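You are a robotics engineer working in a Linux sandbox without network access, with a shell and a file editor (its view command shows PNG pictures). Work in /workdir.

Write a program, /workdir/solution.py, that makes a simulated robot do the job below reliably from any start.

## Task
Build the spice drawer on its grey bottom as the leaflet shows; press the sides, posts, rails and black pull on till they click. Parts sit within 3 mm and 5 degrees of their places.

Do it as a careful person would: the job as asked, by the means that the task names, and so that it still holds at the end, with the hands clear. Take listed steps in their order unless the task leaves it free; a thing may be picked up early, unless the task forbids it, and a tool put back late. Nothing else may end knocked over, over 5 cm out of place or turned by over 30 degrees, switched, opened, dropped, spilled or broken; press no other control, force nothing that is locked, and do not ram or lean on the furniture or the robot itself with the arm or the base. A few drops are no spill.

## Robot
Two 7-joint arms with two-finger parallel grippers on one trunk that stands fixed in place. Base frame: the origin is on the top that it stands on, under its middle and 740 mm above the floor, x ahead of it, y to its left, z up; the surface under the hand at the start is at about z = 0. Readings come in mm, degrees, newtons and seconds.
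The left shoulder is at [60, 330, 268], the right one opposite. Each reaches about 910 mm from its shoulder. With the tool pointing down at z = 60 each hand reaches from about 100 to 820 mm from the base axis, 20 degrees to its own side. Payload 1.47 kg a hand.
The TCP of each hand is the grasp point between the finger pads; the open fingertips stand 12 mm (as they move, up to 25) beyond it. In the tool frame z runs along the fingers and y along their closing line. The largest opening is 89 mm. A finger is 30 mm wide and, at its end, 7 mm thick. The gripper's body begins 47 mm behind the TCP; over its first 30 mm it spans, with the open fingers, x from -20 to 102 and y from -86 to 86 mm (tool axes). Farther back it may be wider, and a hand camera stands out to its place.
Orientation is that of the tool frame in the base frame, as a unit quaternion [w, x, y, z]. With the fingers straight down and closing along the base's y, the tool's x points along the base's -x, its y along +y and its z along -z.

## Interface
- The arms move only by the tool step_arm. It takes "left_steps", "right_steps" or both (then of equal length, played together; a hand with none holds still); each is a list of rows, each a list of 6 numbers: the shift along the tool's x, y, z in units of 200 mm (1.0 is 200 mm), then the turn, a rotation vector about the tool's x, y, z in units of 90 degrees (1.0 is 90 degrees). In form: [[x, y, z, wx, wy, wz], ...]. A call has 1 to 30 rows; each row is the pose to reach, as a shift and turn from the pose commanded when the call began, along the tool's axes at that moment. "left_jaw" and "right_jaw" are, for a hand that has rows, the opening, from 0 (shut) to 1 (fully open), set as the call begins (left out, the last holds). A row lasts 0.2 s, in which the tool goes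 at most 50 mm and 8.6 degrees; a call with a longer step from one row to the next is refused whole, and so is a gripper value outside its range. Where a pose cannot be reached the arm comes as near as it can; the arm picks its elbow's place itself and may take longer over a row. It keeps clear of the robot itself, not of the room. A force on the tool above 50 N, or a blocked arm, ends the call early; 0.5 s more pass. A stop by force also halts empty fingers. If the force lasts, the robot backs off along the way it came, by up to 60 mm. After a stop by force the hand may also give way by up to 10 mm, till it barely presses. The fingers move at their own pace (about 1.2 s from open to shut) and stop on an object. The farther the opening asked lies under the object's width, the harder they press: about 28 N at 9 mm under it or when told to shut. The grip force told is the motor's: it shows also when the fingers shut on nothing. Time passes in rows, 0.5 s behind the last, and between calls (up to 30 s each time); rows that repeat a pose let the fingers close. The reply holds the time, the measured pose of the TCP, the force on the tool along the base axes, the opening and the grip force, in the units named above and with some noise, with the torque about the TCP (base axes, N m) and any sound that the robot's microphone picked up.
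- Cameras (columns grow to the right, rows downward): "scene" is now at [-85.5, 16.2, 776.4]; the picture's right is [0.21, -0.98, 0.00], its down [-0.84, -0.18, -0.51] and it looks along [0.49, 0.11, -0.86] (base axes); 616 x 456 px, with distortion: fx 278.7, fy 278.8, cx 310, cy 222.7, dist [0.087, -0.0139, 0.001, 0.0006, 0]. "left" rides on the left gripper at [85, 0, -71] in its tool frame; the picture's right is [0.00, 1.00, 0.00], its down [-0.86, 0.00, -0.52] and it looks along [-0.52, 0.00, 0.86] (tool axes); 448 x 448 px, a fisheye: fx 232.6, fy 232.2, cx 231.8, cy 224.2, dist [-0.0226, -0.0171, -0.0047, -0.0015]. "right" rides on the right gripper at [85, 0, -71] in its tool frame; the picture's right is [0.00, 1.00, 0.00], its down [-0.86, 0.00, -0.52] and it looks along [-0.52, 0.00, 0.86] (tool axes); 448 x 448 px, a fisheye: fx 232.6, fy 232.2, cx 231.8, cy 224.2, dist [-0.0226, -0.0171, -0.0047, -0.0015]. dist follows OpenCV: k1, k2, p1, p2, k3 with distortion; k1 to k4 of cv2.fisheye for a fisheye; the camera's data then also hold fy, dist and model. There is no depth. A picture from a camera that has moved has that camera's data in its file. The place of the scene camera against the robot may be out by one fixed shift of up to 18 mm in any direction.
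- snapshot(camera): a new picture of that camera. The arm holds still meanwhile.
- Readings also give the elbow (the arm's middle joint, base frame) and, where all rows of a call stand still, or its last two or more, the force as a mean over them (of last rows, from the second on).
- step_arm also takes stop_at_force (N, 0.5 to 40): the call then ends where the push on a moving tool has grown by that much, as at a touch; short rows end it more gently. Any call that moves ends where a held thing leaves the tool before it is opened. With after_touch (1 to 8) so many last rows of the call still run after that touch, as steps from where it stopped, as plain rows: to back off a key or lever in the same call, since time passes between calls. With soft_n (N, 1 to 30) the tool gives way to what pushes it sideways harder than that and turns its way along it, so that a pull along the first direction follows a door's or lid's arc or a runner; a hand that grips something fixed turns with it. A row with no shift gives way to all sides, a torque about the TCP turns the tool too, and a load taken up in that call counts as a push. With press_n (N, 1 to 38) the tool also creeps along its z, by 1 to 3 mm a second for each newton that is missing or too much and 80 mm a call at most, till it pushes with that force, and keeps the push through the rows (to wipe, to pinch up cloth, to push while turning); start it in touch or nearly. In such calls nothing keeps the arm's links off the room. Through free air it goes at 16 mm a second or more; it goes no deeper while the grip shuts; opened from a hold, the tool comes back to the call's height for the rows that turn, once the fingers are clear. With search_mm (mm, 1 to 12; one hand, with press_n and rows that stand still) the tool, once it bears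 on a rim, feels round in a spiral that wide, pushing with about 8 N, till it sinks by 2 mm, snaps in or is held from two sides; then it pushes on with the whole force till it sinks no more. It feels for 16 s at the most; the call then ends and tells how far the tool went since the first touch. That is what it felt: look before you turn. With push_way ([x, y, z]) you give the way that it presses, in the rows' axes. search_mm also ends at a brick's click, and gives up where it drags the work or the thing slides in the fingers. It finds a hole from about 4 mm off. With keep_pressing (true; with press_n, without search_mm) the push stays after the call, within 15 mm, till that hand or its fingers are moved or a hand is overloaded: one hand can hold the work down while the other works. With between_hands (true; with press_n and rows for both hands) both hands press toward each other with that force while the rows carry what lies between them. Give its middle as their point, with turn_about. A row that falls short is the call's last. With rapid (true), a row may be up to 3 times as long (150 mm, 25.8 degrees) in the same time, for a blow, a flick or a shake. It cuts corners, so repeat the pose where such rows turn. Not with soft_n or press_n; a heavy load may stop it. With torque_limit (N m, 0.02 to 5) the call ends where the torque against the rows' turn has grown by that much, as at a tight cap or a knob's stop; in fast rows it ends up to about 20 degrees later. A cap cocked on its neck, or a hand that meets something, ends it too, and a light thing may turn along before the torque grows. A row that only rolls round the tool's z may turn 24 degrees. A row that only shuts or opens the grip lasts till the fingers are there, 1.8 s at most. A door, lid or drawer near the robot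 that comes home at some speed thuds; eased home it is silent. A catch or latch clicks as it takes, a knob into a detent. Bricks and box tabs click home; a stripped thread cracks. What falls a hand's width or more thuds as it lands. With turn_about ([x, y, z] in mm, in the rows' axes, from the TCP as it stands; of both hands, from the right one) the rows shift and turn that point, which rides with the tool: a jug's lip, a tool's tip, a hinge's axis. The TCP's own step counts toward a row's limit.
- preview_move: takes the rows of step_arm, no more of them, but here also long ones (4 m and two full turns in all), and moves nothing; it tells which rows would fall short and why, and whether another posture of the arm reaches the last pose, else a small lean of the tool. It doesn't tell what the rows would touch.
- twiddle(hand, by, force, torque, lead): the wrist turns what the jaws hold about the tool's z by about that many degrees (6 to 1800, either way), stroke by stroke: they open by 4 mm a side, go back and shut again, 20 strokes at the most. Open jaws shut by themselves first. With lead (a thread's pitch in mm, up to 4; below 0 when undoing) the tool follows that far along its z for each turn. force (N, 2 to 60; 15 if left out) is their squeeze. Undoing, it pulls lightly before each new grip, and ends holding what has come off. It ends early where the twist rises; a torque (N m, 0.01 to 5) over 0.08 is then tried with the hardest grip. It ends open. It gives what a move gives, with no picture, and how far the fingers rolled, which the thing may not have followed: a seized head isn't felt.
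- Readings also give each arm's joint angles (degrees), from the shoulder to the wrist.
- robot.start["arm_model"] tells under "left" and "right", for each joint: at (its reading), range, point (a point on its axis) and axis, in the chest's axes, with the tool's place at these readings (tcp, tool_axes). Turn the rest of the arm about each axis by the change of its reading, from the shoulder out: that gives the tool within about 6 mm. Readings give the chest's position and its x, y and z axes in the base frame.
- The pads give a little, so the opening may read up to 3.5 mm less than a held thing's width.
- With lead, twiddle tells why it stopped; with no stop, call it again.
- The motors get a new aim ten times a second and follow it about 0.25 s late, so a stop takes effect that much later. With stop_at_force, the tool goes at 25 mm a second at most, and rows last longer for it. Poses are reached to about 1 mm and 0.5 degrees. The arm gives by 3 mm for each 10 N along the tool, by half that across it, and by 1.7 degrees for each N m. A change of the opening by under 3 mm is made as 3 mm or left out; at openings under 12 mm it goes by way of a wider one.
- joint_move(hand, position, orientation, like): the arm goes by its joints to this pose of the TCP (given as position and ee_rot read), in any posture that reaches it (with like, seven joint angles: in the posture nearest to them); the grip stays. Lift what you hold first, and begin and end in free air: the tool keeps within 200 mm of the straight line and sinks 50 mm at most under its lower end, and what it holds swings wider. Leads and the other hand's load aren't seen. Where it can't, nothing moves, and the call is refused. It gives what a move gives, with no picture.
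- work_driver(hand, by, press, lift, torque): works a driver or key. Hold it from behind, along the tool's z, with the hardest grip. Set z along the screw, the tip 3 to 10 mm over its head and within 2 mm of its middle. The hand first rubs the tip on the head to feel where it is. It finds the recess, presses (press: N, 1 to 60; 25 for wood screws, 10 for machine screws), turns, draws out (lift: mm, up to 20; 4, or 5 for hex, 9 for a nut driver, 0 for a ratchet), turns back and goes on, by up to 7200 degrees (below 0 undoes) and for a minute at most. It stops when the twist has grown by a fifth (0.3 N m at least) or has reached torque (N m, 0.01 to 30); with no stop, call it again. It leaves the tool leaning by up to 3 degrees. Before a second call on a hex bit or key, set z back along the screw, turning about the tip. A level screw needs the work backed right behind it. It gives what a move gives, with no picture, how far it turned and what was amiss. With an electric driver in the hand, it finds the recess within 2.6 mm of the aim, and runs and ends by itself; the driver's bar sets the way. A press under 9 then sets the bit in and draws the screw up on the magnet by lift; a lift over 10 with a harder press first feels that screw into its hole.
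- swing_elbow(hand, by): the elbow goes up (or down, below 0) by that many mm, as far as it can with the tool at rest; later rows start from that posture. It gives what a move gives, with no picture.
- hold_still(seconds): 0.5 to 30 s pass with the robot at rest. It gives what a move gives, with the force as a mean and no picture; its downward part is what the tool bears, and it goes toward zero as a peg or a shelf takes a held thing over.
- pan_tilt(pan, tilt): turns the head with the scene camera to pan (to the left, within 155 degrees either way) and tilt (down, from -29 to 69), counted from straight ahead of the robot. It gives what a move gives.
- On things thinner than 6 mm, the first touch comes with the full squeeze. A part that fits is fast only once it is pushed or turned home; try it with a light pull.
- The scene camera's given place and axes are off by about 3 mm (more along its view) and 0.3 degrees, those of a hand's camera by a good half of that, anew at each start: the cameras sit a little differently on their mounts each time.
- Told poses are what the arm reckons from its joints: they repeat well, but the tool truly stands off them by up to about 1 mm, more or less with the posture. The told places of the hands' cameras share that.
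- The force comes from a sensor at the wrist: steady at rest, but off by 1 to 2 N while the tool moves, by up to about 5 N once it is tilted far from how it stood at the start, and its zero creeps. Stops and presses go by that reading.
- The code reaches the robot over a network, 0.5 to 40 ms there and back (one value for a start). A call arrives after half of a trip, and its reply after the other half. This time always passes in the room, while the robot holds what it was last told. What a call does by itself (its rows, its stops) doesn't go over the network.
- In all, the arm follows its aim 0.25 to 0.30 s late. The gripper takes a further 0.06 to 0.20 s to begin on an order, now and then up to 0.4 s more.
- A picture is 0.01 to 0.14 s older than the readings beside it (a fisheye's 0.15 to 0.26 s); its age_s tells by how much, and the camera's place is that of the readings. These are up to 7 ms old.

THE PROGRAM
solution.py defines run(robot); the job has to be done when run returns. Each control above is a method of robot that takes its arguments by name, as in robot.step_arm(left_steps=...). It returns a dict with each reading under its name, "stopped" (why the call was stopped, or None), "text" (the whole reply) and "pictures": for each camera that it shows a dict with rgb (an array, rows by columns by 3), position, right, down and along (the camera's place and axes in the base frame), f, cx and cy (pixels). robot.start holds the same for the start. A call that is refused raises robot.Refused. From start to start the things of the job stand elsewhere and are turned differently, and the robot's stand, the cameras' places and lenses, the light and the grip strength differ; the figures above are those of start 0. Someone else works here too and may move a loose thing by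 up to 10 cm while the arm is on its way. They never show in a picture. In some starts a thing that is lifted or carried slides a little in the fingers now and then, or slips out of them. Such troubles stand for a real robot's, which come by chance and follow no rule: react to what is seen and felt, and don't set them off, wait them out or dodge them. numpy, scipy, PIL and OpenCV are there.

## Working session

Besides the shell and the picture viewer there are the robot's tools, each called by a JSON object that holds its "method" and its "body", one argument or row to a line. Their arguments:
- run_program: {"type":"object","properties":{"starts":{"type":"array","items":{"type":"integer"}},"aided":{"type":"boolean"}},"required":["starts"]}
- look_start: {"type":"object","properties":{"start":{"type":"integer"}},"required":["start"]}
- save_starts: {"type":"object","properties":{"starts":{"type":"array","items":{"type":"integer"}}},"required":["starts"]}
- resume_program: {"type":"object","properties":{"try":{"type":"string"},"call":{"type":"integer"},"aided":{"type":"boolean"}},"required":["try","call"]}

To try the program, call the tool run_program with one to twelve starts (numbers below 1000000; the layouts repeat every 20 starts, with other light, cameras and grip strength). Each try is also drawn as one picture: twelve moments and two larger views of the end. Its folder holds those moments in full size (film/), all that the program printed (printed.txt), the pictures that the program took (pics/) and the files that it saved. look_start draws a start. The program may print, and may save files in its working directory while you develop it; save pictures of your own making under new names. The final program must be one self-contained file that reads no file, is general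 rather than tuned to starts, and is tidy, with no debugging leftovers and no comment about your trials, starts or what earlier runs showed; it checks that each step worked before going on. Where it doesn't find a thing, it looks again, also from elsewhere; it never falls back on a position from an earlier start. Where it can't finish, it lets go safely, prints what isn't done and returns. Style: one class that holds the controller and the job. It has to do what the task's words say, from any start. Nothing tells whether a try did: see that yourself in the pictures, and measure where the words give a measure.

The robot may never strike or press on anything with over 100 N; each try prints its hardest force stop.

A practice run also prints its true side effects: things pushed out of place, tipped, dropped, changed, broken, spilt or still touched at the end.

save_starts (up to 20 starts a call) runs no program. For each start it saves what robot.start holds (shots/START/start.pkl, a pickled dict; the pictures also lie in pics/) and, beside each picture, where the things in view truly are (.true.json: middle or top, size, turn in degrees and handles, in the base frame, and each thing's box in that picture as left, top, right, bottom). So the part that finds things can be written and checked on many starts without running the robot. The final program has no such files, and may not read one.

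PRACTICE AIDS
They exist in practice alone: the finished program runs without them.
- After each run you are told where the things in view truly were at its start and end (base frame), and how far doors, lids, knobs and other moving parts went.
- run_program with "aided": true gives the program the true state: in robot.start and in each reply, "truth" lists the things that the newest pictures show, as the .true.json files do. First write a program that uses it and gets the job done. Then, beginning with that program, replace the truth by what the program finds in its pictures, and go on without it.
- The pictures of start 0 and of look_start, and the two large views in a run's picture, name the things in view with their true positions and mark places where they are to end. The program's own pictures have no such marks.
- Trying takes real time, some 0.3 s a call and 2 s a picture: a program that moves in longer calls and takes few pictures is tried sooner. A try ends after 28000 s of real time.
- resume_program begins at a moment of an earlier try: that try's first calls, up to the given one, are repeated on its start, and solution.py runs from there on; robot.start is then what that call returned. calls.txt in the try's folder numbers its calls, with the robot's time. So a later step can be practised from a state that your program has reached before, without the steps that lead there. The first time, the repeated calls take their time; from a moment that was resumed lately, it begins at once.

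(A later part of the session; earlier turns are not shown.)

```bash
cd /workdir; wc -l dev/sol.py dev/rec.py; cat dev/sol.py
```

```text
  724 dev/sol.py
   42 dev/rec.py
  766 total
"""Builds the spice drawer from its kit, in the leaflet's order.

Parts are found by fitting their outlines to the hand cameras' pictures, and go in by feel.
Lengths are in mm, angles in degrees, forces in N. A part's frame sits in the middle of its top
face with x along it; the drawer's frame is that of its bottom, x to the back and y to the left.
"""
import itertools
import math
from collections import namedtuple
from types import SimpleNamespace as Record

import cv2
import numpy as np
from numpy.linalg import inv, norm
from scipy.optimize import least_squares
from scipy.spatial.transform import Rotation


def pose(x=0.0, y=0.0, z=0.0, roll=0.0, pitch=0.0, yaw=0.0):
    T = np.eye(4)
    T[:3, :3] = Rotation.from_euler('xyz', [roll, pitch, yaw], degrees=True).as_matrix()
    T[:3, 3] = x, y, z
    return T


def figures(T):
    """The six numbers that pose() takes."""
    return np.r_[T[:3, 3], Rotation.from_matrix(T[:3, :3]).as_euler('xyz', degrees=True)]


def moved(T, points):
    return points @ T[:3, :3].T + T[:3, 3]


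def raised(T, by):
    return pose(z=by) @ T


def at_height(T, z):
    return raised(T, z - T[2, 3])


def turned(T, yaw):
    """T turned about the vertical through its own origin."""
    return pose(*T[:3, 3], yaw=yaw) @ pose(*-T[:3, 3]) @ T


def levelled(T):
    return pose(*figures(T) * [1, 1, 1, 0, 0, 1])


def line(A, B, step=49.0, turn=8.5):
    """Poses from A to B, at most step and turn apart."""
    spin = Rotation.from_matrix(A[:3, :3].T @ B[:3, :3]).as_rotvec()
    count = max(1, math.ceil(max(norm(B[:3, 3] - A[:3, 3]) / step, np.degrees(norm(spin)) / turn)))
    poses = []
    for share in np.arange(1, count + 1) / count:
        T = A + (B - A) * share
        T[:3, :3] = A[:3, :3] @ Rotation.from_rotvec(spin * share).as_matrix()
        poses.append(T)
    return poses


def stroke(a, b):
    """An edge, cut into short strokes of seven points each."""
    a, b = np.array(a, float), np.array(b, float)
    length = norm(b - a)
    trim = (b - a) * min(1 / length, 0.25)
    return np.linspace(a + trim, b - trim, 7 * math.ceil(length / 10)).reshape(-1, 7, 3)


def board(x0, x1, y0, y1, z=0.0, grooves=(), depth=0.0, height=0.0):
    """The edges of a board's top face and of the upright grooves (from, to) in its y0 face."""
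    cuts = [c for a, b in grooves for c in ((a, y0, z), (a, y0 + depth, z), (b, y0 + depth, z), (b, y0, z))]
    corners = [(x0, y0, z)] + cuts + [(x1, y0, z), (x1, y1, z), (x0, y1, z)]
    uprights = [stroke((x, y0, z), (x, y0, z - height)) for groove in grooves for x in groove if height]
    return [stroke(a, b) for a, b in zip(corners, corners[1:] + corners[:1])] + uprights


def ring(x, y, z, radius):
    angle = np.linspace(0, 2 * np.pi, 56, endpoint=False).reshape(8, 7)
    return [np.stack([x + radius * np.cos(angle), y + radius * np.sin(angle), z + 0 * angle], -1)]


def shape(edges, *boxes, mirror=1):
    """Edges to look for, and boxes (x0, x1, y0, y1, z0, z1) that hide what lies behind them."""
    flip = np.array([1, mirror, 1])
    return Record(strokes=np.concatenate(edges) * flip, boxes=np.sort(np.reshape(boxes, (-1, 3, 2)) * flip[:, None]))


SLOTS = [(x - 3.3, x + 3.3) for x in (-58.5, 0, 58.5)]
BOTTOM = shape(board(-130, 130, -131, 131) + [r for x in (-90, 60) for y in (-124, 124) for r in ring(x, y, 0, 3.2)],
               (-130, 130, -131, 131, -16, 0))
LEFT_SIDE, RIGHT_SIDE = (
    shape(board(-130, 130, -7, 7, 0, [(-121.2, -112.8), (111.7, 124.3)], 4) + ring(-85, 0, 0, 2.6) + ring(85, 0, 0, 2.6),
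          (-130, 130, -7, 7, -56, 0), mirror=m) for m in (1, -1))
BACK = shape(board(-120.5, 120.5, -6, 6, 0, SLOTS, 3, 40), (-120.5, 120.5, -6, 6, -56, 0))
FRONT = shape(board(-145, -60.5, -9, 9) + board(60.5, 145, -9, 9) + [stroke((-60, y, -2.5), (60, y, -2.5)) for y in (-9, 9)]
              + board(-120.5, 120.5, -26.7, -19.1, -39, SLOTS, 3, 40),
              (-145, 145, -9, 9, -103, -2.5), (-145, -60.5, -9, 9, -3, 0), (60.5, 145, -9, 9, -3, 0),
              (-120.5, 120.5, -26.7, -19.1, -95, -39))
OAK = shape([e for a, b in ((-115, -59.4), (-52.6, -3.4), (3.4, 52.6), (59.4, 115)) for e in board(a, b, -3, 3)],
            (-115, 115, -3, 3, -45, 0))
WALNUT = shape(board(-116.5, 116.5, -3, 3), (-116.5, 116.5, -3, 3, -45, 0))
POST = shape(ring(0, 0, 0, 2.25) + ring(0, 0, -7, 5) + [stroke((0, y, -8), (0, y, -32)) for y in (-5, 5)],
             (-3.5, 3.5, -3.5, 3.5, -32, -7))
RAIL = shape(board(-105, 105, -6, 6), (-105, 105, -6, 6, -13, 0))
PULL = shape(board(-60, 60, -19, 19), (-60, 60, -19, 19, -14.5, 0))

BOTTOM_TOP = 31.0
DOWN = pose(roll=180)
SIGN = {'left': 1, 'right': -1}
OTHER = {'left': 'right', 'right': 'left'}
SHOULDER = {hand: np.array([60, 330 * sign]) for hand, sign in SIGN.items()}
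FULL_OPENING = 89.0
FINGERTIPS = 24.5
TRAVEL_HEIGHT = 185.0
ENDS = np.array([-1, 1])
ZIGZAG = [(0, y) for y in (0.8, 1.6, 0.4, -0.6, -1.4, -2.2, -1, 0, 1, 2, 2.8, 1.6, 0.4, -0.8, -2, -3, -1.5, 0, 1.5)]
SPIRAL = [(r * math.cos(a), r * math.sin(a)) for r in (0.9, 1.7, 2.5) for a in np.arange(8) * np.pi / 4]


Gate = namedtuple('Gate', 'height edge half rubs short', defaults=[SPIRAL, 0])


def leaflet():
    """The parts in the order in which they go in.

    rack and seat are a part's places in the kit and in the drawer, both in the drawer's frame; grasp is
    the TCP's x and z on it; gates are the heights over its seat at which it has to find its way into
    something; guides are the parts that it goes into; clicks are the x at which it is pressed on.
    """
    parts = []

    def add(name, form, hand, rack, seat, width, grasp, gates, guides, clicks=()):
        parts.append(Record(name=name, shape=form, hand=hand, rack=pose(*rack), seat=seat, width=width, grasp=grasp,
                            gates=gates, guides=guides, clicks=clicks, place=None, done=False))

    add('left side', LEFT_SIDE, 'left', (-18, 190, 52), pose(0, 124, 56), 14, (0, 0), [Gate(9.5, -65, 75)], ('bottom',), [0])
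    add('right side', RIGHT_SIDE, 'right', (-18, -190, 52), pose(0, -124, 56), 14, (0, 0), [Gate(9.5, -65, 75)], ('bottom',), [0])
    add('back', BACK, 'right', (-18, -352, 40), pose(118, 0, 56, yaw=-90), 12, (0, -10), [Gate(56, -56, 120, ZIGZAG, 1.5)], ('side',))
    add('front', FRONT, 'left', (-18, 438, 91), pose(-139.9, 0, 95, yaw=90), 18, (0, -10), [Gate(56, -95, 120, ZIGZAG, 1.5)], ('side',))
    for n in range(3):
        add(f'oak divider {n + 1}', OAK, 'left', (-18, 232 + 40 * n, 29), pose(-0.4, 58.5 * (n - 1), 45),
            6, (0, -8), [Gate(56, -45, 114, ZIGZAG, 0.9)], ('back', 'front'))
    for n in range(3):
        add(f'walnut divider {n + 1}', WALNUT, 'right', (-18, -232 - 40 * n, 29), pose(55.6 - 56 * n, 0, 45, yaw=-90),
            6, (29, -8), [Gate(56, -45, 116, [(0, 0)] * 4, 3), Gate(45, -45, 58.5), Gate(22.5, -22.5, 58.5, ZIGZAG)], ('oak', 'side'))
    for n, (hand, x, y) in enumerate((('right', 32, -405), ('right', 87, -405), ('left', 72, 365), ('left', 117, 365))):
        add(f'post {n + 1}', POST, hand, (x, y, 28), pose(170 * (n % 2) - 85, 124 * SIGN[hand], 88),
            10, (0, 0), [Gate(8, -40, 60)], (f'{hand} side',), [0])
    for hand, y in (('left', 363), ('right', -452)):
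        add(f'{hand} rail', RAIL, hand, (-68, y, 9), pose(0, 124 * SIGN[hand], 94),
            12, (0, 10), [Gate(7, -13, 85)], (f'{hand} side',), [0, -70, 70])
    add('pull', PULL, 'right', (-88, -403, 8.3), pose(-146.9, 0, 95, yaw=-90), 38, (0, 9), [Gate(12, -14, 50)], ('front',), [0])
    return parts


def project(view, points, eye=None):
    eye = view.eye if eye is None else eye
    q = (points - eye[:3, 3]) @ eye[:3, :3]
    radius = np.hypot(q[..., 0], q[..., 1]) + 1e-9
    angle = np.arctan2(radius, q[..., 2])
    bent = angle * np.polyval(view.lens, np.minimum(angle, 1.2) ** 2)
    return q[..., :2] * (bent / radius)[..., None] * view.focal + view.centre


def in_sight(view, points, solids):
    """Which points lie in the picture with neither the gripper nor one of the solids before them."""
    uv = project(view, points)
    size = view.image.shape[0]
    free = (norm(uv - view.centre, axis=-1) < 0.482 * size) & (uv[..., 1] < 0.78 * size) & (uv[..., 0] < size - 5)
    for T, boxes in solids + [view.fingers]:
        start = moved(inv(T), points)[..., None, :]
        way = moved(inv(T), view.eye[:3, 3]) - start + 1e-9
        a, b = (boxes[..., 0] + 0.05 - start) / way, (boxes[..., 1] - 0.05 - start) / way
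        enter, leave = np.minimum(a, b).max(-1), np.maximum(a, b).min(-1)
        free &= ~((enter < leave) & (leave > 0) & (enter < 1)).any(-1)
    return free


def colours(view, uv):
    flat = uv.reshape(-1, uv.shape[-2], 2).astype(np.float32)
    return cv2.remap(view.image, flat, None, cv2.INTER_CUBIC).reshape(*uv.shape[:-1], 3)


def sureness(slope, colour):
    """How surely a change of colour per pixel is an edge, from 0 to 1."""
    return slope ** 2 / (slope ** 2 + (2.5 + 0.025 * colour.mean(-1)) ** 2)


def edges_near(view, strokes, reach):
    """For each stroke: its pixel and normal, and the offsets and weights of the edges along that normal."""
    uv = project(view, strokes)
    along = np.gradient(uv, axis=1)
    normal = along[..., ::-1] * [1, -1] / (norm(along, axis=-1, keepdims=True) + 1e-9)
    steps = np.arange(-2 * reach - 2, 2 * reach + 3) / 2
    profile = colours(view, uv[:, :, None] + normal[:, :, None] * steps[:, None]).mean(1)
    slope = norm(profile[:, 2:] - profile[:, :-2], axis=-1)
    a, b, c = slope[:, :-2], slope[:, 1:-1], slope[:, 2:]
    peak = (b > a) & (b >= c)
    offset = steps[2:-2] + np.where(peak, (c - a) / (4 * (2 * b - a - c) + 1e-9), 0)
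    return uv[:, 3], normal[:, 3], offset, peak * sureness(b, profile[:, 2:-2])


def fit(view, strokes, T, span, slack, solids):
    """The pose near T that lays the strokes on the picture's edges, and the share of them that are there.

    For each of the six figures of a pose, span is how far to search and slack how far it is apt to be off.
    """
    slack = np.array(slack) + 1e-9
    strokes = strokes[in_sight(view, moved(T, strokes[:, ::3]), solids).all(1)]
    if len(strokes) < 5:
        return Record(pose=T, score=0.0)

    def rates(q, normal):
        uv = [project(view, moved(T @ pose(*q + d), strokes[:, 3])) for d in np.eye(7, 6) / 10]
        return 10 * ((uv[:6] - uv[6]) * normal).sum(-1).T

    q = np.zeros(6)
    if any(span):
        J = rates(q, edges_near(view, moved(T, strokes), 1)[1])
        reach = int(min(45, np.abs(J * span).sum(1).max() + 3))
        offset, weight = edges_near(view, moved(T, strokes), reach)[2:]
        bins = np.arange(-2 * reach, 2 * reach + 1) / 2
        counts = np.minimum(np.ceil(np.percentile(np.abs(J), 97, axis=0) * span), 18).astype(int)
        grid = np.array(list(itertools.product(*[np.linspace(-s, s, 2 * n + 1) if n else [0] for s, n in zip(span, counts)])))
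        total = -0.5 * ((grid / slack) ** 2).sum(1)
        for j, o, w in zip(J, offset, weight):
            total += np.interp(grid @ j, bins, (w * np.exp(-(bins[:, None] - o) ** 2 / 1.6)).max(1), 0, 0)
        q = grid[total.argmax()]
    for width in (1.2, 0.8, 0.6, 0.5):
        uv, normal, offset, weight = edges_near(view, moved(T @ pose(*q), strokes), 3)
        best = np.arange(len(uv)), (weight * np.exp(-offset ** 2 / 3)).argmax(1)
        offset, weight = offset[best], weight[best]
        J, step = rates(q, normal) * slack, np.zeros(6)
        for _ in range(4):
            trust = weight / (1 + ((offset - J @ step) / width) ** 2) ** 2 / 0.5 ** 2
            step = np.linalg.solve((J.T * trust) @ J + np.eye(6), (J.T * trust) @ offset - q / slack)
        q = q + step * slack
    hits = weight * np.exp(-(offset - J @ step) ** 2 / 1.5)
    return Record(pose=T @ pose(*q), score=hits.mean(), hits=hits, strokes=strokes, trust=trust, normal=normal,
                  seen=uv + normal * offset[:, None])


def sweep(view, form, T, reach, yaws, cell):
    """Level poses within reach of T at which the picture shows something like the form's top, best first."""
    strokes = form.strokes[np.abs(form.strokes[..., 2]).max(1) < 3]
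    inner = int(reach / cell)
    outer = inner + int(norm(strokes, axis=-1).max() / cell) + 2
    x, y = np.mgrid[-outer:outer + 1, -outer:outer + 1] * cell
    plane = np.stack([x, y, 0 * x], -1) + T[:3, 3]
    flat = cv2.GaussianBlur(colours(view, project(view, plane)), (0, 0), 0.8)
    free = in_sight(view, plane, [])
    dx, dy = np.gradient(flat, axis=(0, 1))
    maps = [free * sureness(0.6 * norm(dx * math.sin(a) - dy * math.cos(a), axis=-1), flat) for a in np.arange(12) * np.pi / 12]
    found = []
    for yaw in yaws:
        turn = turned(T, yaw)[:3, :3]
        total = 0
        for points in strokes @ turn.T:
            way = points[-1] - points[0]
            i, j = np.rint(points[3, :2] / cell).astype(int) + outer - inner
            total = total + maps[round(math.atan2(way[1], way[0]) * 12 / np.pi) % 12][i:i + 2 * inner + 1, j:j + 2 * inner + 1]
        for i, j in np.argwhere((total == cv2.dilate(total, np.ones((5, 5)))) & (total > 0.8 * total.max())):
            found.append((total[i, j], pose((i - inner) * cell, (j - inner) * cell) @ turned(T, yaw)))
    return [T for _, T in sorted(found, key=lambda item: -item[0])[:8]]


class DrawerBuilder:
    """Drives the two arms and builds the drawer. A step that cannot be done raises RuntimeError."""

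    def __init__(self, robot):
        self.robot = robot
        self.reply = robot.start
        self.aim = {}
        self.mount = {hand: np.eye(4) for hand in SIGN}
        self.sightings = {hand: [] for hand in SIGN}
        self.parts = leaflet()
        self.drawer = None
        self.held = None
        self.rest = np.zeros(6)
        self.clicks = 0
        self.sprung = 0

    # Moving

    def measured(self, hand):
        T = pose(*self.reply[f'{hand}_position'])
        T[:3, :3] = Rotation.from_quat(np.roll(self.reply[f'{hand}_ee_rot'], -1)).as_matrix()
        return T

    def tool(self, hand):
        """The tool's pose: where it is read to be, turned as it was told."""
        return pose(*self.measured(hand)[:3, 3] - self.aim[hand][:3, 3]) @ self.aim[hand]

    def load(self, hand):
        """Force and torque on the tool, less what they were at rest."""
        force = self.reply.get(f'{hand}_mean force', self.reply[f'{hand}_force'])
        return np.r_[force, self.reply[f'{hand}_torque']] - self.rest

    def tare(self, hand):
        self.rest = self.rest + self.load(hand)

    def take(self, reply):
        """Keeps a reply and its sounds: a joint that springs open pops, and snaps again as it closes."""
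        self.reply = reply
        sounds = str(reply.get('heard', ''))
        self.sprung += sounds.count('pop') - sounds.count('snap')
        self.clicks += max(0, -self.sprung)
        self.sprung = max(0, self.sprung)

    def play(self, paths, jaws=None, **options):
< truncated lines 318-428 >
...f, T, in_hand in self.sightings[hand]:
                T = T @ (pose(x[9], 0, x[10]) if in_hand else pose(x[6], x[7], yaw=x[8]))
                uv = project(view, moved(T, f.strokes[:, 3]), view.told @ pose(*x[:6]))
                errors.append(((uv - f.seen) * f.normal).sum(1) * np.sqrt(f.trust))
            return np.concatenate(errors)

        x = least_squares(misses, np.zeros(11), loss='soft_l1').x
        self.mount[hand] = pose(*x[:6])
        for view, *_ in self.sightings[hand]:
            view.eye = view.told @ self.mount[hand]
        return pose(x[6], x[7], yaw=x[8])

    def built(self, names=('',)):
        """The edges of the bottom and of the parts that are in, as far as their names match."""
        pieces = [('bottom', BOTTOM.strokes)] + [(p.name, moved(p.seat, p.shape.strokes)) for p in self.parts if p.done]
        return np.concatenate([strokes for name, strokes in pieces if any(n in name for n in names)])

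    def see_drawer(self, view, part):
        """Measures the drawer anew, and most closely the parts that the given one goes into."""
        solids = self.solids(view)
        whole = fit(view, self.built(), self.drawer, (3, 3, 0, 0, 0, 0.6), (2, 2, 0.6, 0.05, 0.05, 0.4), solids)
        if whole.score < 0.5:
            return None
        self.drawer = at_height(levelled(whole.pose), BOTTOM_TOP)
        close = fit(view, self.built(part.guides), whole.pose, [0] * 6, (0.4, 0.4, 0.1, 0, 0, 0.08), solids)
        return levelled((close if close.score > 0.5 else whole).pose @ part.seat)

    def see_held(self, view, part, reach):
        return fit(view, part.shape.strokes, view.tool @ inv(part.grip), (reach, 1.5, 0, 0, 0, 0),
                   (1.5, 0.7, 0.3, 0, 0.1, 0.2), self.solids(view))

    def locate(self, part):
        """Looks for a part where it should be, then from other sides and all around."""
        for x, y, z, yaw in ((0, 0, 70, 8), (-25, 0, 95, -12), (20, 0, 140, 15)):
            over = turned(pose(x, y, z) @ part.place @ part.grip, yaw)
            self.travel(part.hand, over, part.width + (16 if z < 100 else FULL_OPENING))
            view = self.look(part.hand)
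            spin = 0 if part.shape is POST else 1
            guesses = [part.place] if z < 100 else sweep(view, part.shape, part.place, 110, range(-30 * spin, 31 * spin + 1, 2), 1.5)
            best = max((fit(view, part.shape.strokes, T, (5, 3, 0, 0, 0, spin), (3, 2, 0.5, 0, 0, spin),
                            self.solids(view, part) + [(T, part.shape.boxes)]) for T in guesses), key=lambda f: f.score)
            if best.score > 0.6:
                part.place = levelled(best.pose)
                return
        raise RuntimeError(f'the {part.name} is not to be found')

    # Handling

    def choose_grip(self, part):
        """The tool's pose on the part: upright, or leaning where the arm would else be folded too tightly."""
        def room(T):
            return norm((T[:3, 3] - 247 * T[:3, 2])[:2] - SHOULDER[part.hand])

        grips = [pose(part.grasp[0], 0, part.grasp[1] + 0.26 * abs(lean), pitch=lean) @ DOWN for lean in (0, 8, -8, 15, -15)]
        return max(grips, key=lambda G: min(228, room(part.place @ G), room(self.drawer @ part.seat @ G)))

    def pick(self, part):
        hand = part.hand
        part.grip = self.choose_grip(part)
        self.locate(part)
        T = part.place @ part.grip
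        self.go(hand, raised(T, 27), jaws={hand: part.width + 16})
        if not self.go(hand, T, step=5, stop_at_force=8):
            self.go(hand, raised(T, 40))
            return False
        self.set_jaw(hand, 0)
        if abs(self.reply[f'{hand}_width'] - part.width) > 2.5:
            self.set_jaw(hand, part.width + 16)
            self.go(hand, raised(T, 40))
            return False
        slip = figures(inv(part.place) @ pose(*self.tool(hand)[:3, 3] - T[:3, 3]) @ part.place)
        part.grip = pose(slip[0], 0, slip[2]) @ part.grip
        self.held = part
        return True

    def holding(self, part):
        return abs(self.reply[f'{part.hand}_width'] - part.width) < 2.5

    def present(self, part):
        """Carries the part over its seat and looks; returns the tool's pose with the part seated."""
        hand = part.hand
        self.go(hand, raised(self.aim[hand], 16), step=8)
        before = self.see_held(self.look(hand), part, 2)
        before.grip = inv(before.pose) @ self.tool(hand)
        depth = -part.shape.boxes[:, 2].min() + 10
        tops = [(self.drawer @ p.seat)[2, 3] for p in self.parts if p.done]
        height = max(tops + [BOTTOM_TOP + 56]) + 5 + depth + part.grip[2, 3]
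        aside = 20 if part.seat[1, 3] < -100 or part.shape is FRONT else -20
        for shift, rise, yaw in ((aside, 16, 6), (-aside / 2, 45, -8), (aside, 80, 12)):
            T = turned(raised(self.drawer @ part.seat @ pose(y=shift) @ part.grip, part.gates[0].height + rise), yaw)
            self.travel(hand, T, height=height)
            height = 0
            if not self.holding(part):
                return None
            view = self.look(hand)
            now = self.see_held(view, part, 2)
            if len(self.sightings[hand]) == 3 and now.score > 0.6:
                self.sightings[hand].append((view, now, view.tool @ inv(part.grip), True))
                self.solve_mount(hand)
            seat = self.see_drawer(view, part)
            if seat is not None:
                return seat @ part.grip
        raise RuntimeError('the drawer is not to be made out')

    def feel(self, part, seat, gate, ends):
        """Puts the two ends of the part's leading edge at these offsets from the gate; returns the forces on them."""
        hand = part.hand
        _, yaw, rise = np.degrees((ends[1] - ends[0]) / (2 * gate.half))
        edge = seat @ pose(*ends.mean(0) + (0, 0, gate.height + gate.edge), pitch=-rise, yaw=yaw)
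        self.go(hand, edge @ pose(z=-gate.edge) @ part.grip)
        load = self.load(hand)
        torque = (1000 * load[3:] + np.cross(self.aim[hand][:3, 3] - edge[:3, 3], load[:3])) @ edge[:3, :3]
        return load[:3] @ edge[:3, :3] / 2 + np.outer((-1, 1), (0, torque[2], -torque[1])) / (2 * gate.half)

    def note_bearing(self, part, seat, gate, x):
        """The part bears on the gate's rim at x. If it seems to be elsewhere, it has turned or slid in the pads."""
        point = moved(inv(seat) @ self.measured(part.hand) @ inv(part.grip), np.array([x, 0, gate.edge]))
        lever = x - part.grip[0, 3]
        share = (gate.height + gate.edge - point[2]) / (lever ** 2 + 50 ** 2)
        part.grip = part.grip @ pose(z=12) @ pose(z=share * 50 ** 2, pitch=-math.degrees(share * lever)) @ pose(z=-12)

    def lower(self, part, seat, gate, ends, lead, lean=0):
        """Takes the lead ends 3 mm into the gate, rubbing them about on its rim for as long as they bear.

        The part gives way to what guides it, and leans endwise on it with the given force.
        """
        give = np.array([0.25, 0.2 + gate.half / 300, 0.15 + gate.half / 200])
        start, rubs, step = ends.mean(0), iter(gate.rubs), 2.2
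        ends[lead, 1:] = start[1], -1.1
        while True:
            forces = self.feel(part, seat, gate, ends)
            _, across, up = forces[lead].sum(0)
            ends[:, 0] += give[0] * (forces[:, 0].sum() - lean)
            ends[:, 1] += give[1] * (forces[:, 1] - forces[:, 1].clip(-0.25, 0.25))
            if up > max(0.7 / give[2], abs(across)):
                rub = next(rubs, None)
                if rub is None:
                    return False
                if gate.height > 13:
                    self.note_bearing(part, seat, gate, np.clip(forces[lead, 2] @ ENDS[lead] / up, -1, 1) * gate.half)
                if not lean:
                    ends[:, 0] = start[0] + rub[0]
                ends[lead, 1:], step = (start[1] + rub[1], -1.1), 1.1
            elif ends[lead[0], 2] > -3:
                ends[lead, 2] -= step
            else:
                return True

    def feel_through(self, part, seat, gate, first):
        """Works the part past a gate; returns the seat as it was felt, or None if the way in was not found.

        Between two walls, the first end goes in short of its wall and is slid up to it, which makes room for the other.
        """
        inward = -ENDS[first]
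        ends = np.array([[inward * gate.short, 0, 6.0]] * 2)
        if not self.lower(part, seat, gate, ends, [first] if gate.short else [0, 1]):
            return None
        if gate.short:
            ends[:, 0] = inward * 0.6
            for _ in range(6):
                ends[:, 0] -= inward * 0.6
                if inward * self.feel(part, seat, gate, ends)[:, 0].sum() > 0.7:
                    break
            if not self.lower(part, seat, gate, ends, [1 - first], inward * 0.9):
                return None
            ends[:, 0] += inward * 0.7
        return seat @ pose(*ends.mean(0)[:2], yaw=math.degrees(ENDS @ ends[:, 1] / (2 * gate.half)))

    def insert(self, part, seat, first=0):
        """Brings the part down to just over its seat; returns the seat as it was felt, or None if it does not go."""
        hand = part.hand
        clear = seat @ pose(y=2.5 * (part.shape is FRONT)) @ part.grip
        self.go(hand, *(raised(clear, part.gates[0].height + by) for by in (12, 4)), hold=2)
        self.tare(hand)
        seat = seat @ pose(*figures(part.grip @ inv(self.measured(hand)) @ self.aim[hand] @ inv(part.grip)) * [0.7, 0.7, 0, 0, 0, 0.7])
        for gate, below in zip(part.gates, [g.height for g in part.gates[1:]] + [0]):
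            seat = self.feel_through(part, seat, gate, first)
            if seat is None:
                return None
            if gate.height > 13 and not self.go(hand, raised(seat @ part.grip, below + 2.5), step=5, stop_at_force=8):
                return None
        return seat

    def press(self, hand, T, limit, clicks=math.inf):
        """Presses down at T, harder and harder, till the force is at limit, the clicks are heard or the grip slips.

        The arm gives outward as it presses, so it is aimed inward by as much. It ends pressing lightly.
        """
        inward = SHOULDER[hand] - T[:2, 3]
        inward *= 0.19 / norm(inward)
        trim, force, depth = np.zeros(2), 0.0, -0.5
        while force < limit - 1 and self.clicks < clicks:
            more = min(6.0, limit - force)
            depth += more / 1.9
            if not self.go(hand, pose(*inward * (force + more) + trim, -depth) @ T, step=1.7):
                break
            load = self.load(hand)
            if depth > 6 and load[2] < force + 0.2 * more - 0.5 or depth > limit / 1.6 + 6:
                break
            trim, force = trim + 0.08 * load[:2], max(load[2], 0.0)
        height = self.tool(hand)[2, 3]
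        self.go(hand, pose(*inward * 4 + trim / 2) @ at_height(T, height - 2), step=4)
        return height - T[2, 3]

    def push_home(self, part, seat):
        """Presses a part on with the shut fingertips, which take more force than the grip does."""
        hand, wanted = part.hand, self.clicks + 1
        lean = pose(*-part.grip[:3, 3]) @ part.grip
        tips = pose(z=FINGERTIPS + 15 * abs(lean[2, 0])) @ lean
        self.go(hand, raised(self.aim[hand], 32))
        self.set_jaw(hand, 0)
        for x in part.clicks:
            T = seat @ pose(x, 7 if part.shape is PULL else 0) @ tips
            self.go(hand, raised(T, 10), raised(T, 4), hold=2)
            self.tare(hand)
            self.press(hand, T, 45, wanted)
            self.go(hand, raised(T, 10))
            if self.clicks >= wanted:
                return True
        return False

    def check(self, part):
        """Looks whether the part sits where it belongs."""
        for rise, yaw in ((75, 8), (110, -10)):
            self.go(part.hand, raised(self.aim[part.hand], 30),
                    turned(raised(self.drawer @ part.seat @ part.grip, rise), yaw), hold=2)
            view = self.look(part.hand)
            seat = self.see_drawer(view, part)
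            if seat is not None:
                f = fit(view, part.shape.strokes, seat, (2, 2, 0, 0, 0, 0), (1.5, 1.5, 1, 0, 0.5, 0.4), self.solids(view))
                if f.score > 0.5 and norm(f.pose[:3, 3] - seat[:3, 3]) < 3:
                    return True
        return False

    def put_back(self):
        """Sets the held part down where it was taken from and lets go."""
        part, hand = self.held, self.held.hand
        T = part.place @ part.grip
        self.go(hand, at_height(self.aim[hand], (self.drawer @ part.seat @ part.grip)[2, 3] + part.gates[0].height + 15), step=10)
        self.travel(hand, raised(T, 25), height=TRAVEL_HEIGHT + 15)
        self.go(hand, raised(T, -1), step=3, stop_at_force=5)
        self.set_jaw(hand, part.width + 16)
        self.held = None
        self.go(hand, raised(self.aim[hand], 40))

    def fit_part(self, part):
        hand = part.hand
        for _ in range(4):
            if not self.pick(part):
                continue
            seated = self.present(part)
            if seated is None:
                self.held = None
                continue
            for _ in range(2):
                clicks = self.clicks + 1
                found = self.insert(part, seated)
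                if found is not None:
                    break
                self.go(hand, at_height(self.aim[hand], seated[2, 3] + part.gates[0].height + 12), step=8)
            if found is None:
                self.put_back()
                continue
            self.press(hand, found, *((25, clicks) if part.clicks else (5,)))
            self.set_jaw(hand, part.width + 14)
            self.held = None
            if part.clicks and self.clicks < clicks and not self.push_home(part, found @ inv(part.grip)):
                raise RuntimeError(f'the {part.name} does not click')
            part.done = True
            if not self.check(part):
                part.done = False
                raise RuntimeError(f'the {part.name} does not sit right')
            print(f'{part.name}: in')
            return
        raise RuntimeError(f'the {part.name} does not go in')

    def build(self):
        for hand in SIGN:
            self.unwind(hand, self.parking(hand))
        self.find_bottom()
        for hand in ('right', 'left'):
            self.calibrate(hand)
        for part in self.parts:
            part.place = self.drawer @ part.rack
        for part in self.parts:
            self.fit_part(part)

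    def run(self):
        try:
            self.build()
        except (RuntimeError, self.robot.Refused) as trouble:
            print(f'Stopped: {trouble}.')
            if self.held:
                self.put_back()
        self.play({hand: self.way_home(hand) for hand in self.aim})
        missing = [part.name for part in self.parts if not part.done]
        print('Not done: ' + ', '.join(missing) if missing else 'The drawer is built.')


def run(robot):
    DrawerBuilder(robot).run()
```

```bash
cd /workdir; cat dev/rec.py; cat dev/replay.py; ls; ls dev
```

```text
# ---- development only
import pickle, sys, time
np.set_printoptions(precision=2, suppress=True, linewidth=170)
_LOG = open('dev.txt', 'w')
def say(*a): print(*a, file=_LOG, flush=True)
class Rec:
    def __init__(s, r): s.r = r; s.start = r.start; s.Refused = r.Refused; s.f = open('rec.pkl', 'wb'); pickle.dump(r.start, s.f); s.n = 0
    def __getattr__(s, name):
        def call(**kw):
            out = getattr(s.r, name)(**kw); s.n += 1
            pickle.dump((name, kw, out), s.f); s.f.flush()
            if out.get('heard'): say('      heard', out['heard'], out.get('time_s'))
            if out.get('stopped'): say('      STOP', out['stopped'])
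            if 'out of reach' in out.get('text', ''): say('      SHORT', [l for l in out['text'].split('\n') if 'out of reach' in l])
            return out
        return call
_fit = fit
def fit(view, strokes, T, span, slack, solids):
    f = _fit(view, strokes, T, span, slack, solids)
    who = sys._getframe(1).f_code.co_name
    if who not in ('<listcomp>',): say('   fit', who, figures(inv(T) @ f.pose), '%.2f' % f.score, len(getattr(f, 'hits', ())))
    return f
class Dev(DrawerBuilder):
    def go(s, hand, *a, **k):
        ok = super().go(hand, *a, **k)
        fr = sys._getframe(1); who = fr.f_code.co_name; l = fr.f_locals
        err = s.tool(hand)[:3, 3] - s.aim[hand][:3, 3]
        if who == 'feel_through': say('     #%d feel h %.1f' % (s.robot.n, l['height'] - l['gate']), l['shift'][:2], 'err', err, s.load(hand), 'B' if l['blocked'] else '')
        if who in ('press', 'insert'): say('     #%d' % s.robot.n, who, 'z %.1f' % (s.tool(hand)[2, 3] - (l['T'] if who == 'press' else l['seated'])[2, 3]), 'err', err, s.load(hand))
        return ok
    def fit_part(s, part):
        say(part.name, s.reply['time_s'], '#%d' % s.robot.n); super().fit_part(part)
        if STOP_AFTER == part.name: raise RuntimeError('dev stop')
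    def solve_mount(s, hand):
        r = super().solve_mount(hand); say('   mount', hand, figures(s.mount[hand]), figures(s.drawer @ r)); return r
    def present(s, part):
        r = super().present(part); say('   joints', np.round(s.reply[part.hand + '_joint angles'])); return r
STOP_AFTER = None
def run(robot):
    Dev(Rec(robot)).run()
import pickle, sys, numpy as np, importlib.util, os
def load(run):
    f=open(f'/workdir/runs/{run}/rec.pkl','rb'); start=pickle.load(f); calls=[]
    while True:
        try: calls.append(pickle.load(f))
        except EOFError: break
    return start,calls
def module(path):
    src=open(path).read().split('# ---- development only')[0]
    import types; m=types.ModuleType('m'); exec(src,m.__dict__); return m
class Fake:
    class Refused(Exception): pass
    def __init__(s,run): s.start,s.calls=load(run); s.n=0; s.hook=None
    def __getattr__(s,name):
        def call(**kw):
            nm,k,out=s.calls[s.n]; assert nm==name,(nm,name,s.n); s.n+=1
            if s.hook: s.hook(s.n,nm,k,out)
            return out
        return call
dev
pics
runs
shots
solution.py
start0
v
aided.py
aided2.py
aided3.py
ba.py
base.py
bench.py
cal0.npy
cam.py
data.py
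e1.py
e2.py
e3.py
e4.py
e5.py
e6.py
kin.py
rec.py
replay.py
sol.py
t1.py
t2.py
t3.py
t4.py
t5.py
t6.py
vis.py
```

```bash
cd /workdir; sed -n 315,432p dev/sol.py
```

```text
        length = max(map(len, paths.values()))
        for start in range(0, length, 30):
            call = {f'{hand}_jaw': min(1.0, opening / FULL_OPENING) for hand, opening in (jaws or {}).items()}
            for hand, path in paths.items():
                poses = (path + path[-1:] * length)[start:min(start + 30, length)]
                steps = [inv(self.aim[hand]) @ T for T in poses]
                call[f'{hand}_steps'] = [np.r_[T[:3, 3] / 200, Rotation.from_matrix(T[:3, :3]).as_rotvec(degrees=True) / 90].tolist()
                                         for T in steps]
                self.aim[hand] = poses[-1]
            self.take(self.robot.step_arm(**call, **options))
            if self.reply['stopped']:
                self.aim.update({hand: self.measured(hand) for hand in paths})
                return False
        return 'out of reach' not in self.reply['text']

    def route(self, hand, *goals, step=49.0, turn=8.5, hold=0):
        ends = (self.aim[hand],) + goals
        return [T for A, B in zip(ends, goals) for T in line(A, B, step, turn)] + [ends[-1]] * hold

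    def go(self, hand, *goals, step=49.0, turn=8.5, hold=0, **options):
        return self.play({hand: self.route(hand, *goals, step=step, turn=turn, hold=hold)}, **options)

    def set_jaw(self, hand, opening):
        self.go(hand, hold=1, jaws={hand: opening})

    def unwind(self, hand, T):
        """Brings the arm to T in its plain posture, elbow up."""
        way = T[:2, 3] - SHOULDER[hand]
        azimuth = math.degrees(math.atan2(-SIGN[hand] * way[1], way[0]))
        roll = azimuth + SIGN[hand] * math.degrees(math.atan2(T[1, 0], T[0, 0]))
        self.take(self.robot.joint_move(hand=hand, position=T[:3, 3].tolist(), like=[azimuth, -25, 0, 140, 0, 65, roll],
                                        orientation=np.roll(Rotation.from_matrix(T[:3, :3]).as_quat(), 1).tolist()))
        self.aim[hand] = self.measured(hand) if self.reply['stopped'] else T

    def parking(self, hand):
        middle = 0 if self.drawer is None else self.drawer[1, 3]
        return pose(340, SIGN[hand] * max(420, SIGN[hand] * middle + 380), 280) @ DOWN

    def way_home(self, hand):
        return self.route(hand, at_height(self.aim[hand], max(TRAVEL_HEIGHT, self.aim[hand][2, 3])), self.parking(hand))

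    def travel(self, hand, T, opening=None, height=TRAVEL_HEIGHT, lift=()):
        """Goes up to height, over and down to T, while the other hand gets out of the way."""
        other = OTHER[hand]
        if abs(self.aim[other][1, 3] - T[1, 3]) < 250 or self.aim[other][2, 3] < 100:
            self.play({other: self.way_home(other)})
        over = at_height(T, max(height, T[2, 3]))
        paths = {hand: self.route(hand, *lift, at_height(self.aim[hand], max(height, self.aim[hand][2, 3])), over, T, hold=2)}
        if norm(self.aim[other][:3, 3] - self.parking(other)[:3, 3]) > 30:
            paths[other] = self.way_home(other)
        if self.play(paths, None if opening is None else {hand: opening}):
            return
        self.aim[hand] = self.measured(hand) if self.reply['stopped'] else self.aim[hand]
        self.unwind(hand, raised(over, 50))
        if not self.go(hand, T, hold=2):
            raise RuntimeError(f'the {hand} hand cannot get to its place')

    # Seeing

    def look(self, hand):
        picture = self.robot.snapshot(camera=hand)['pictures'][hand]
        eye = pose(*picture['position'])
        eye[:3, :3] = Rotation.from_matrix(np.transpose([picture[k] for k in ('right', 'down', 'along')])).as_matrix()
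        pad = self.reply[f'{hand}_width'] / 2
        fingers = [(-x, x, side * (pad + 0.3), side * y, z0, z1) for side in (1, -1)
                   for x, y, z0, z1 in ((17, pad + 10, -40, 26), (19, pad + 19, -47, 8), (21, 86, -60, -22))]
        return Record(image=cv2.GaussianBlur(np.float32(picture['rgb']), (0, 0), 0.6), told=eye, eye=eye @ self.mount[hand],
                      focal=np.array([picture['f'], picture['fy']]), centre=np.array([picture['cx'], picture['cy']]),
                      lens=np.r_[picture['dist'][::-1], 1], tool=self.tool(hand),
                      fingers=(self.tool(hand), np.sort(np.reshape(fingers, (-1, 3, 2)))))

    def solids(self, view, but=None):
        """Where the parts are, as far as they can hide something."""
        places = [(part, view.tool @ inv(part.grip) if part is self.held else self.drawer @ part.seat if part.done else part.place)
                  for part in self.parts if part is not but]
        return [(T, part.shape.boxes) for part, T in places]

    def find_bottom(self):
        for hand, x, y in (('left', 330, 100), ('right', 330, -130), ('left', 330, 330), ('left', 440, 60), ('right', 330, -360)):
            self.travel(hand, pose(x, y, 270) @ DOWN, FULL_OPENING)
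            view = self.look(hand)
            fits = [fit(view, BOTTOM.strokes, T, (5, 5, 0, 0, 0, 2), (8, 8, 4, 0.3, 0.3, 3), [])
                    for T in sweep(view, BOTTOM, pose(x + 20, y, BOTTOM_TOP), 240, range(-30, 31, 3), 3.0)]
            best = max(fits, key=lambda f: f.score)
            if best.score > 0.82 and len(best.strokes) > 0.6 * len(BOTTOM.strokes):
                self.drawer = at_height(levelled(best.pose), BOTTOM_TOP)
                return
        raise RuntimeError('the grey bottom is not to be seen')

    def calibrate(self, hand):
        """Finds how the camera sits on the hand, by looking at the bottom from two heights and both ways round."""
        self.travel(hand, self.drawer @ pose(z=200) @ DOWN, FULL_OPENING)
        views = [self.look(hand)]
        for yaw in (-90, 90):
            low = self.drawer @ pose(z=120) @ DOWN
            self.go(hand, low, turned(low, yaw), turn=23, hold=2)
            views.append(self.look(hand))
        self.go(hand, low, turn=23)
        for reach in (7, 0):
            fits = [fit(view, BOTTOM.strokes, self.drawer, (reach, reach, reach / 2, 0, 0, 0), (5, 5, 4, 0.3, 0.3, 1), []) for view in views]
            self.sightings[hand] = [(view, f, self.drawer, False) for view, f in zip(views, fits) if f.score > 0.5]
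            if len(self.sightings[hand]) < len(views):
                raise RuntimeError(f'the {hand} camera does not make out the bottom')
            self.drawer = self.drawer @ self.solve_mount(hand)

    def solve_mount(self, hand):
        """Sets the camera's mount to what explains its sightings best; returns the bottom's shift that goes with it."""
        def misses(x):
            errors = [x[:6] * [0.3, 0.3, 0.3, 8, 8, 8], x[9:]]
            for view, f, T, in_hand in self.sightings[hand]:
                T = T @ (pose(x[9], 0, x[10]) if in_hand else pose(x[6], x[7], yaw=x[8]))
                uv = project(view, moved(T, f.strokes[:, 3]), view.told @ pose(*x[:6]))
                errors.append(((uv - f.seen) * f.normal).sum(1) * np.sqrt(f.trust))
            return np.concatenate(errors)

        x = least_squares(misses, np.zeros(11), loss='soft_l1').x
        self.mount[hand] = pose(*x[:6])
        for view, *_ in self.sightings[hand]:
```

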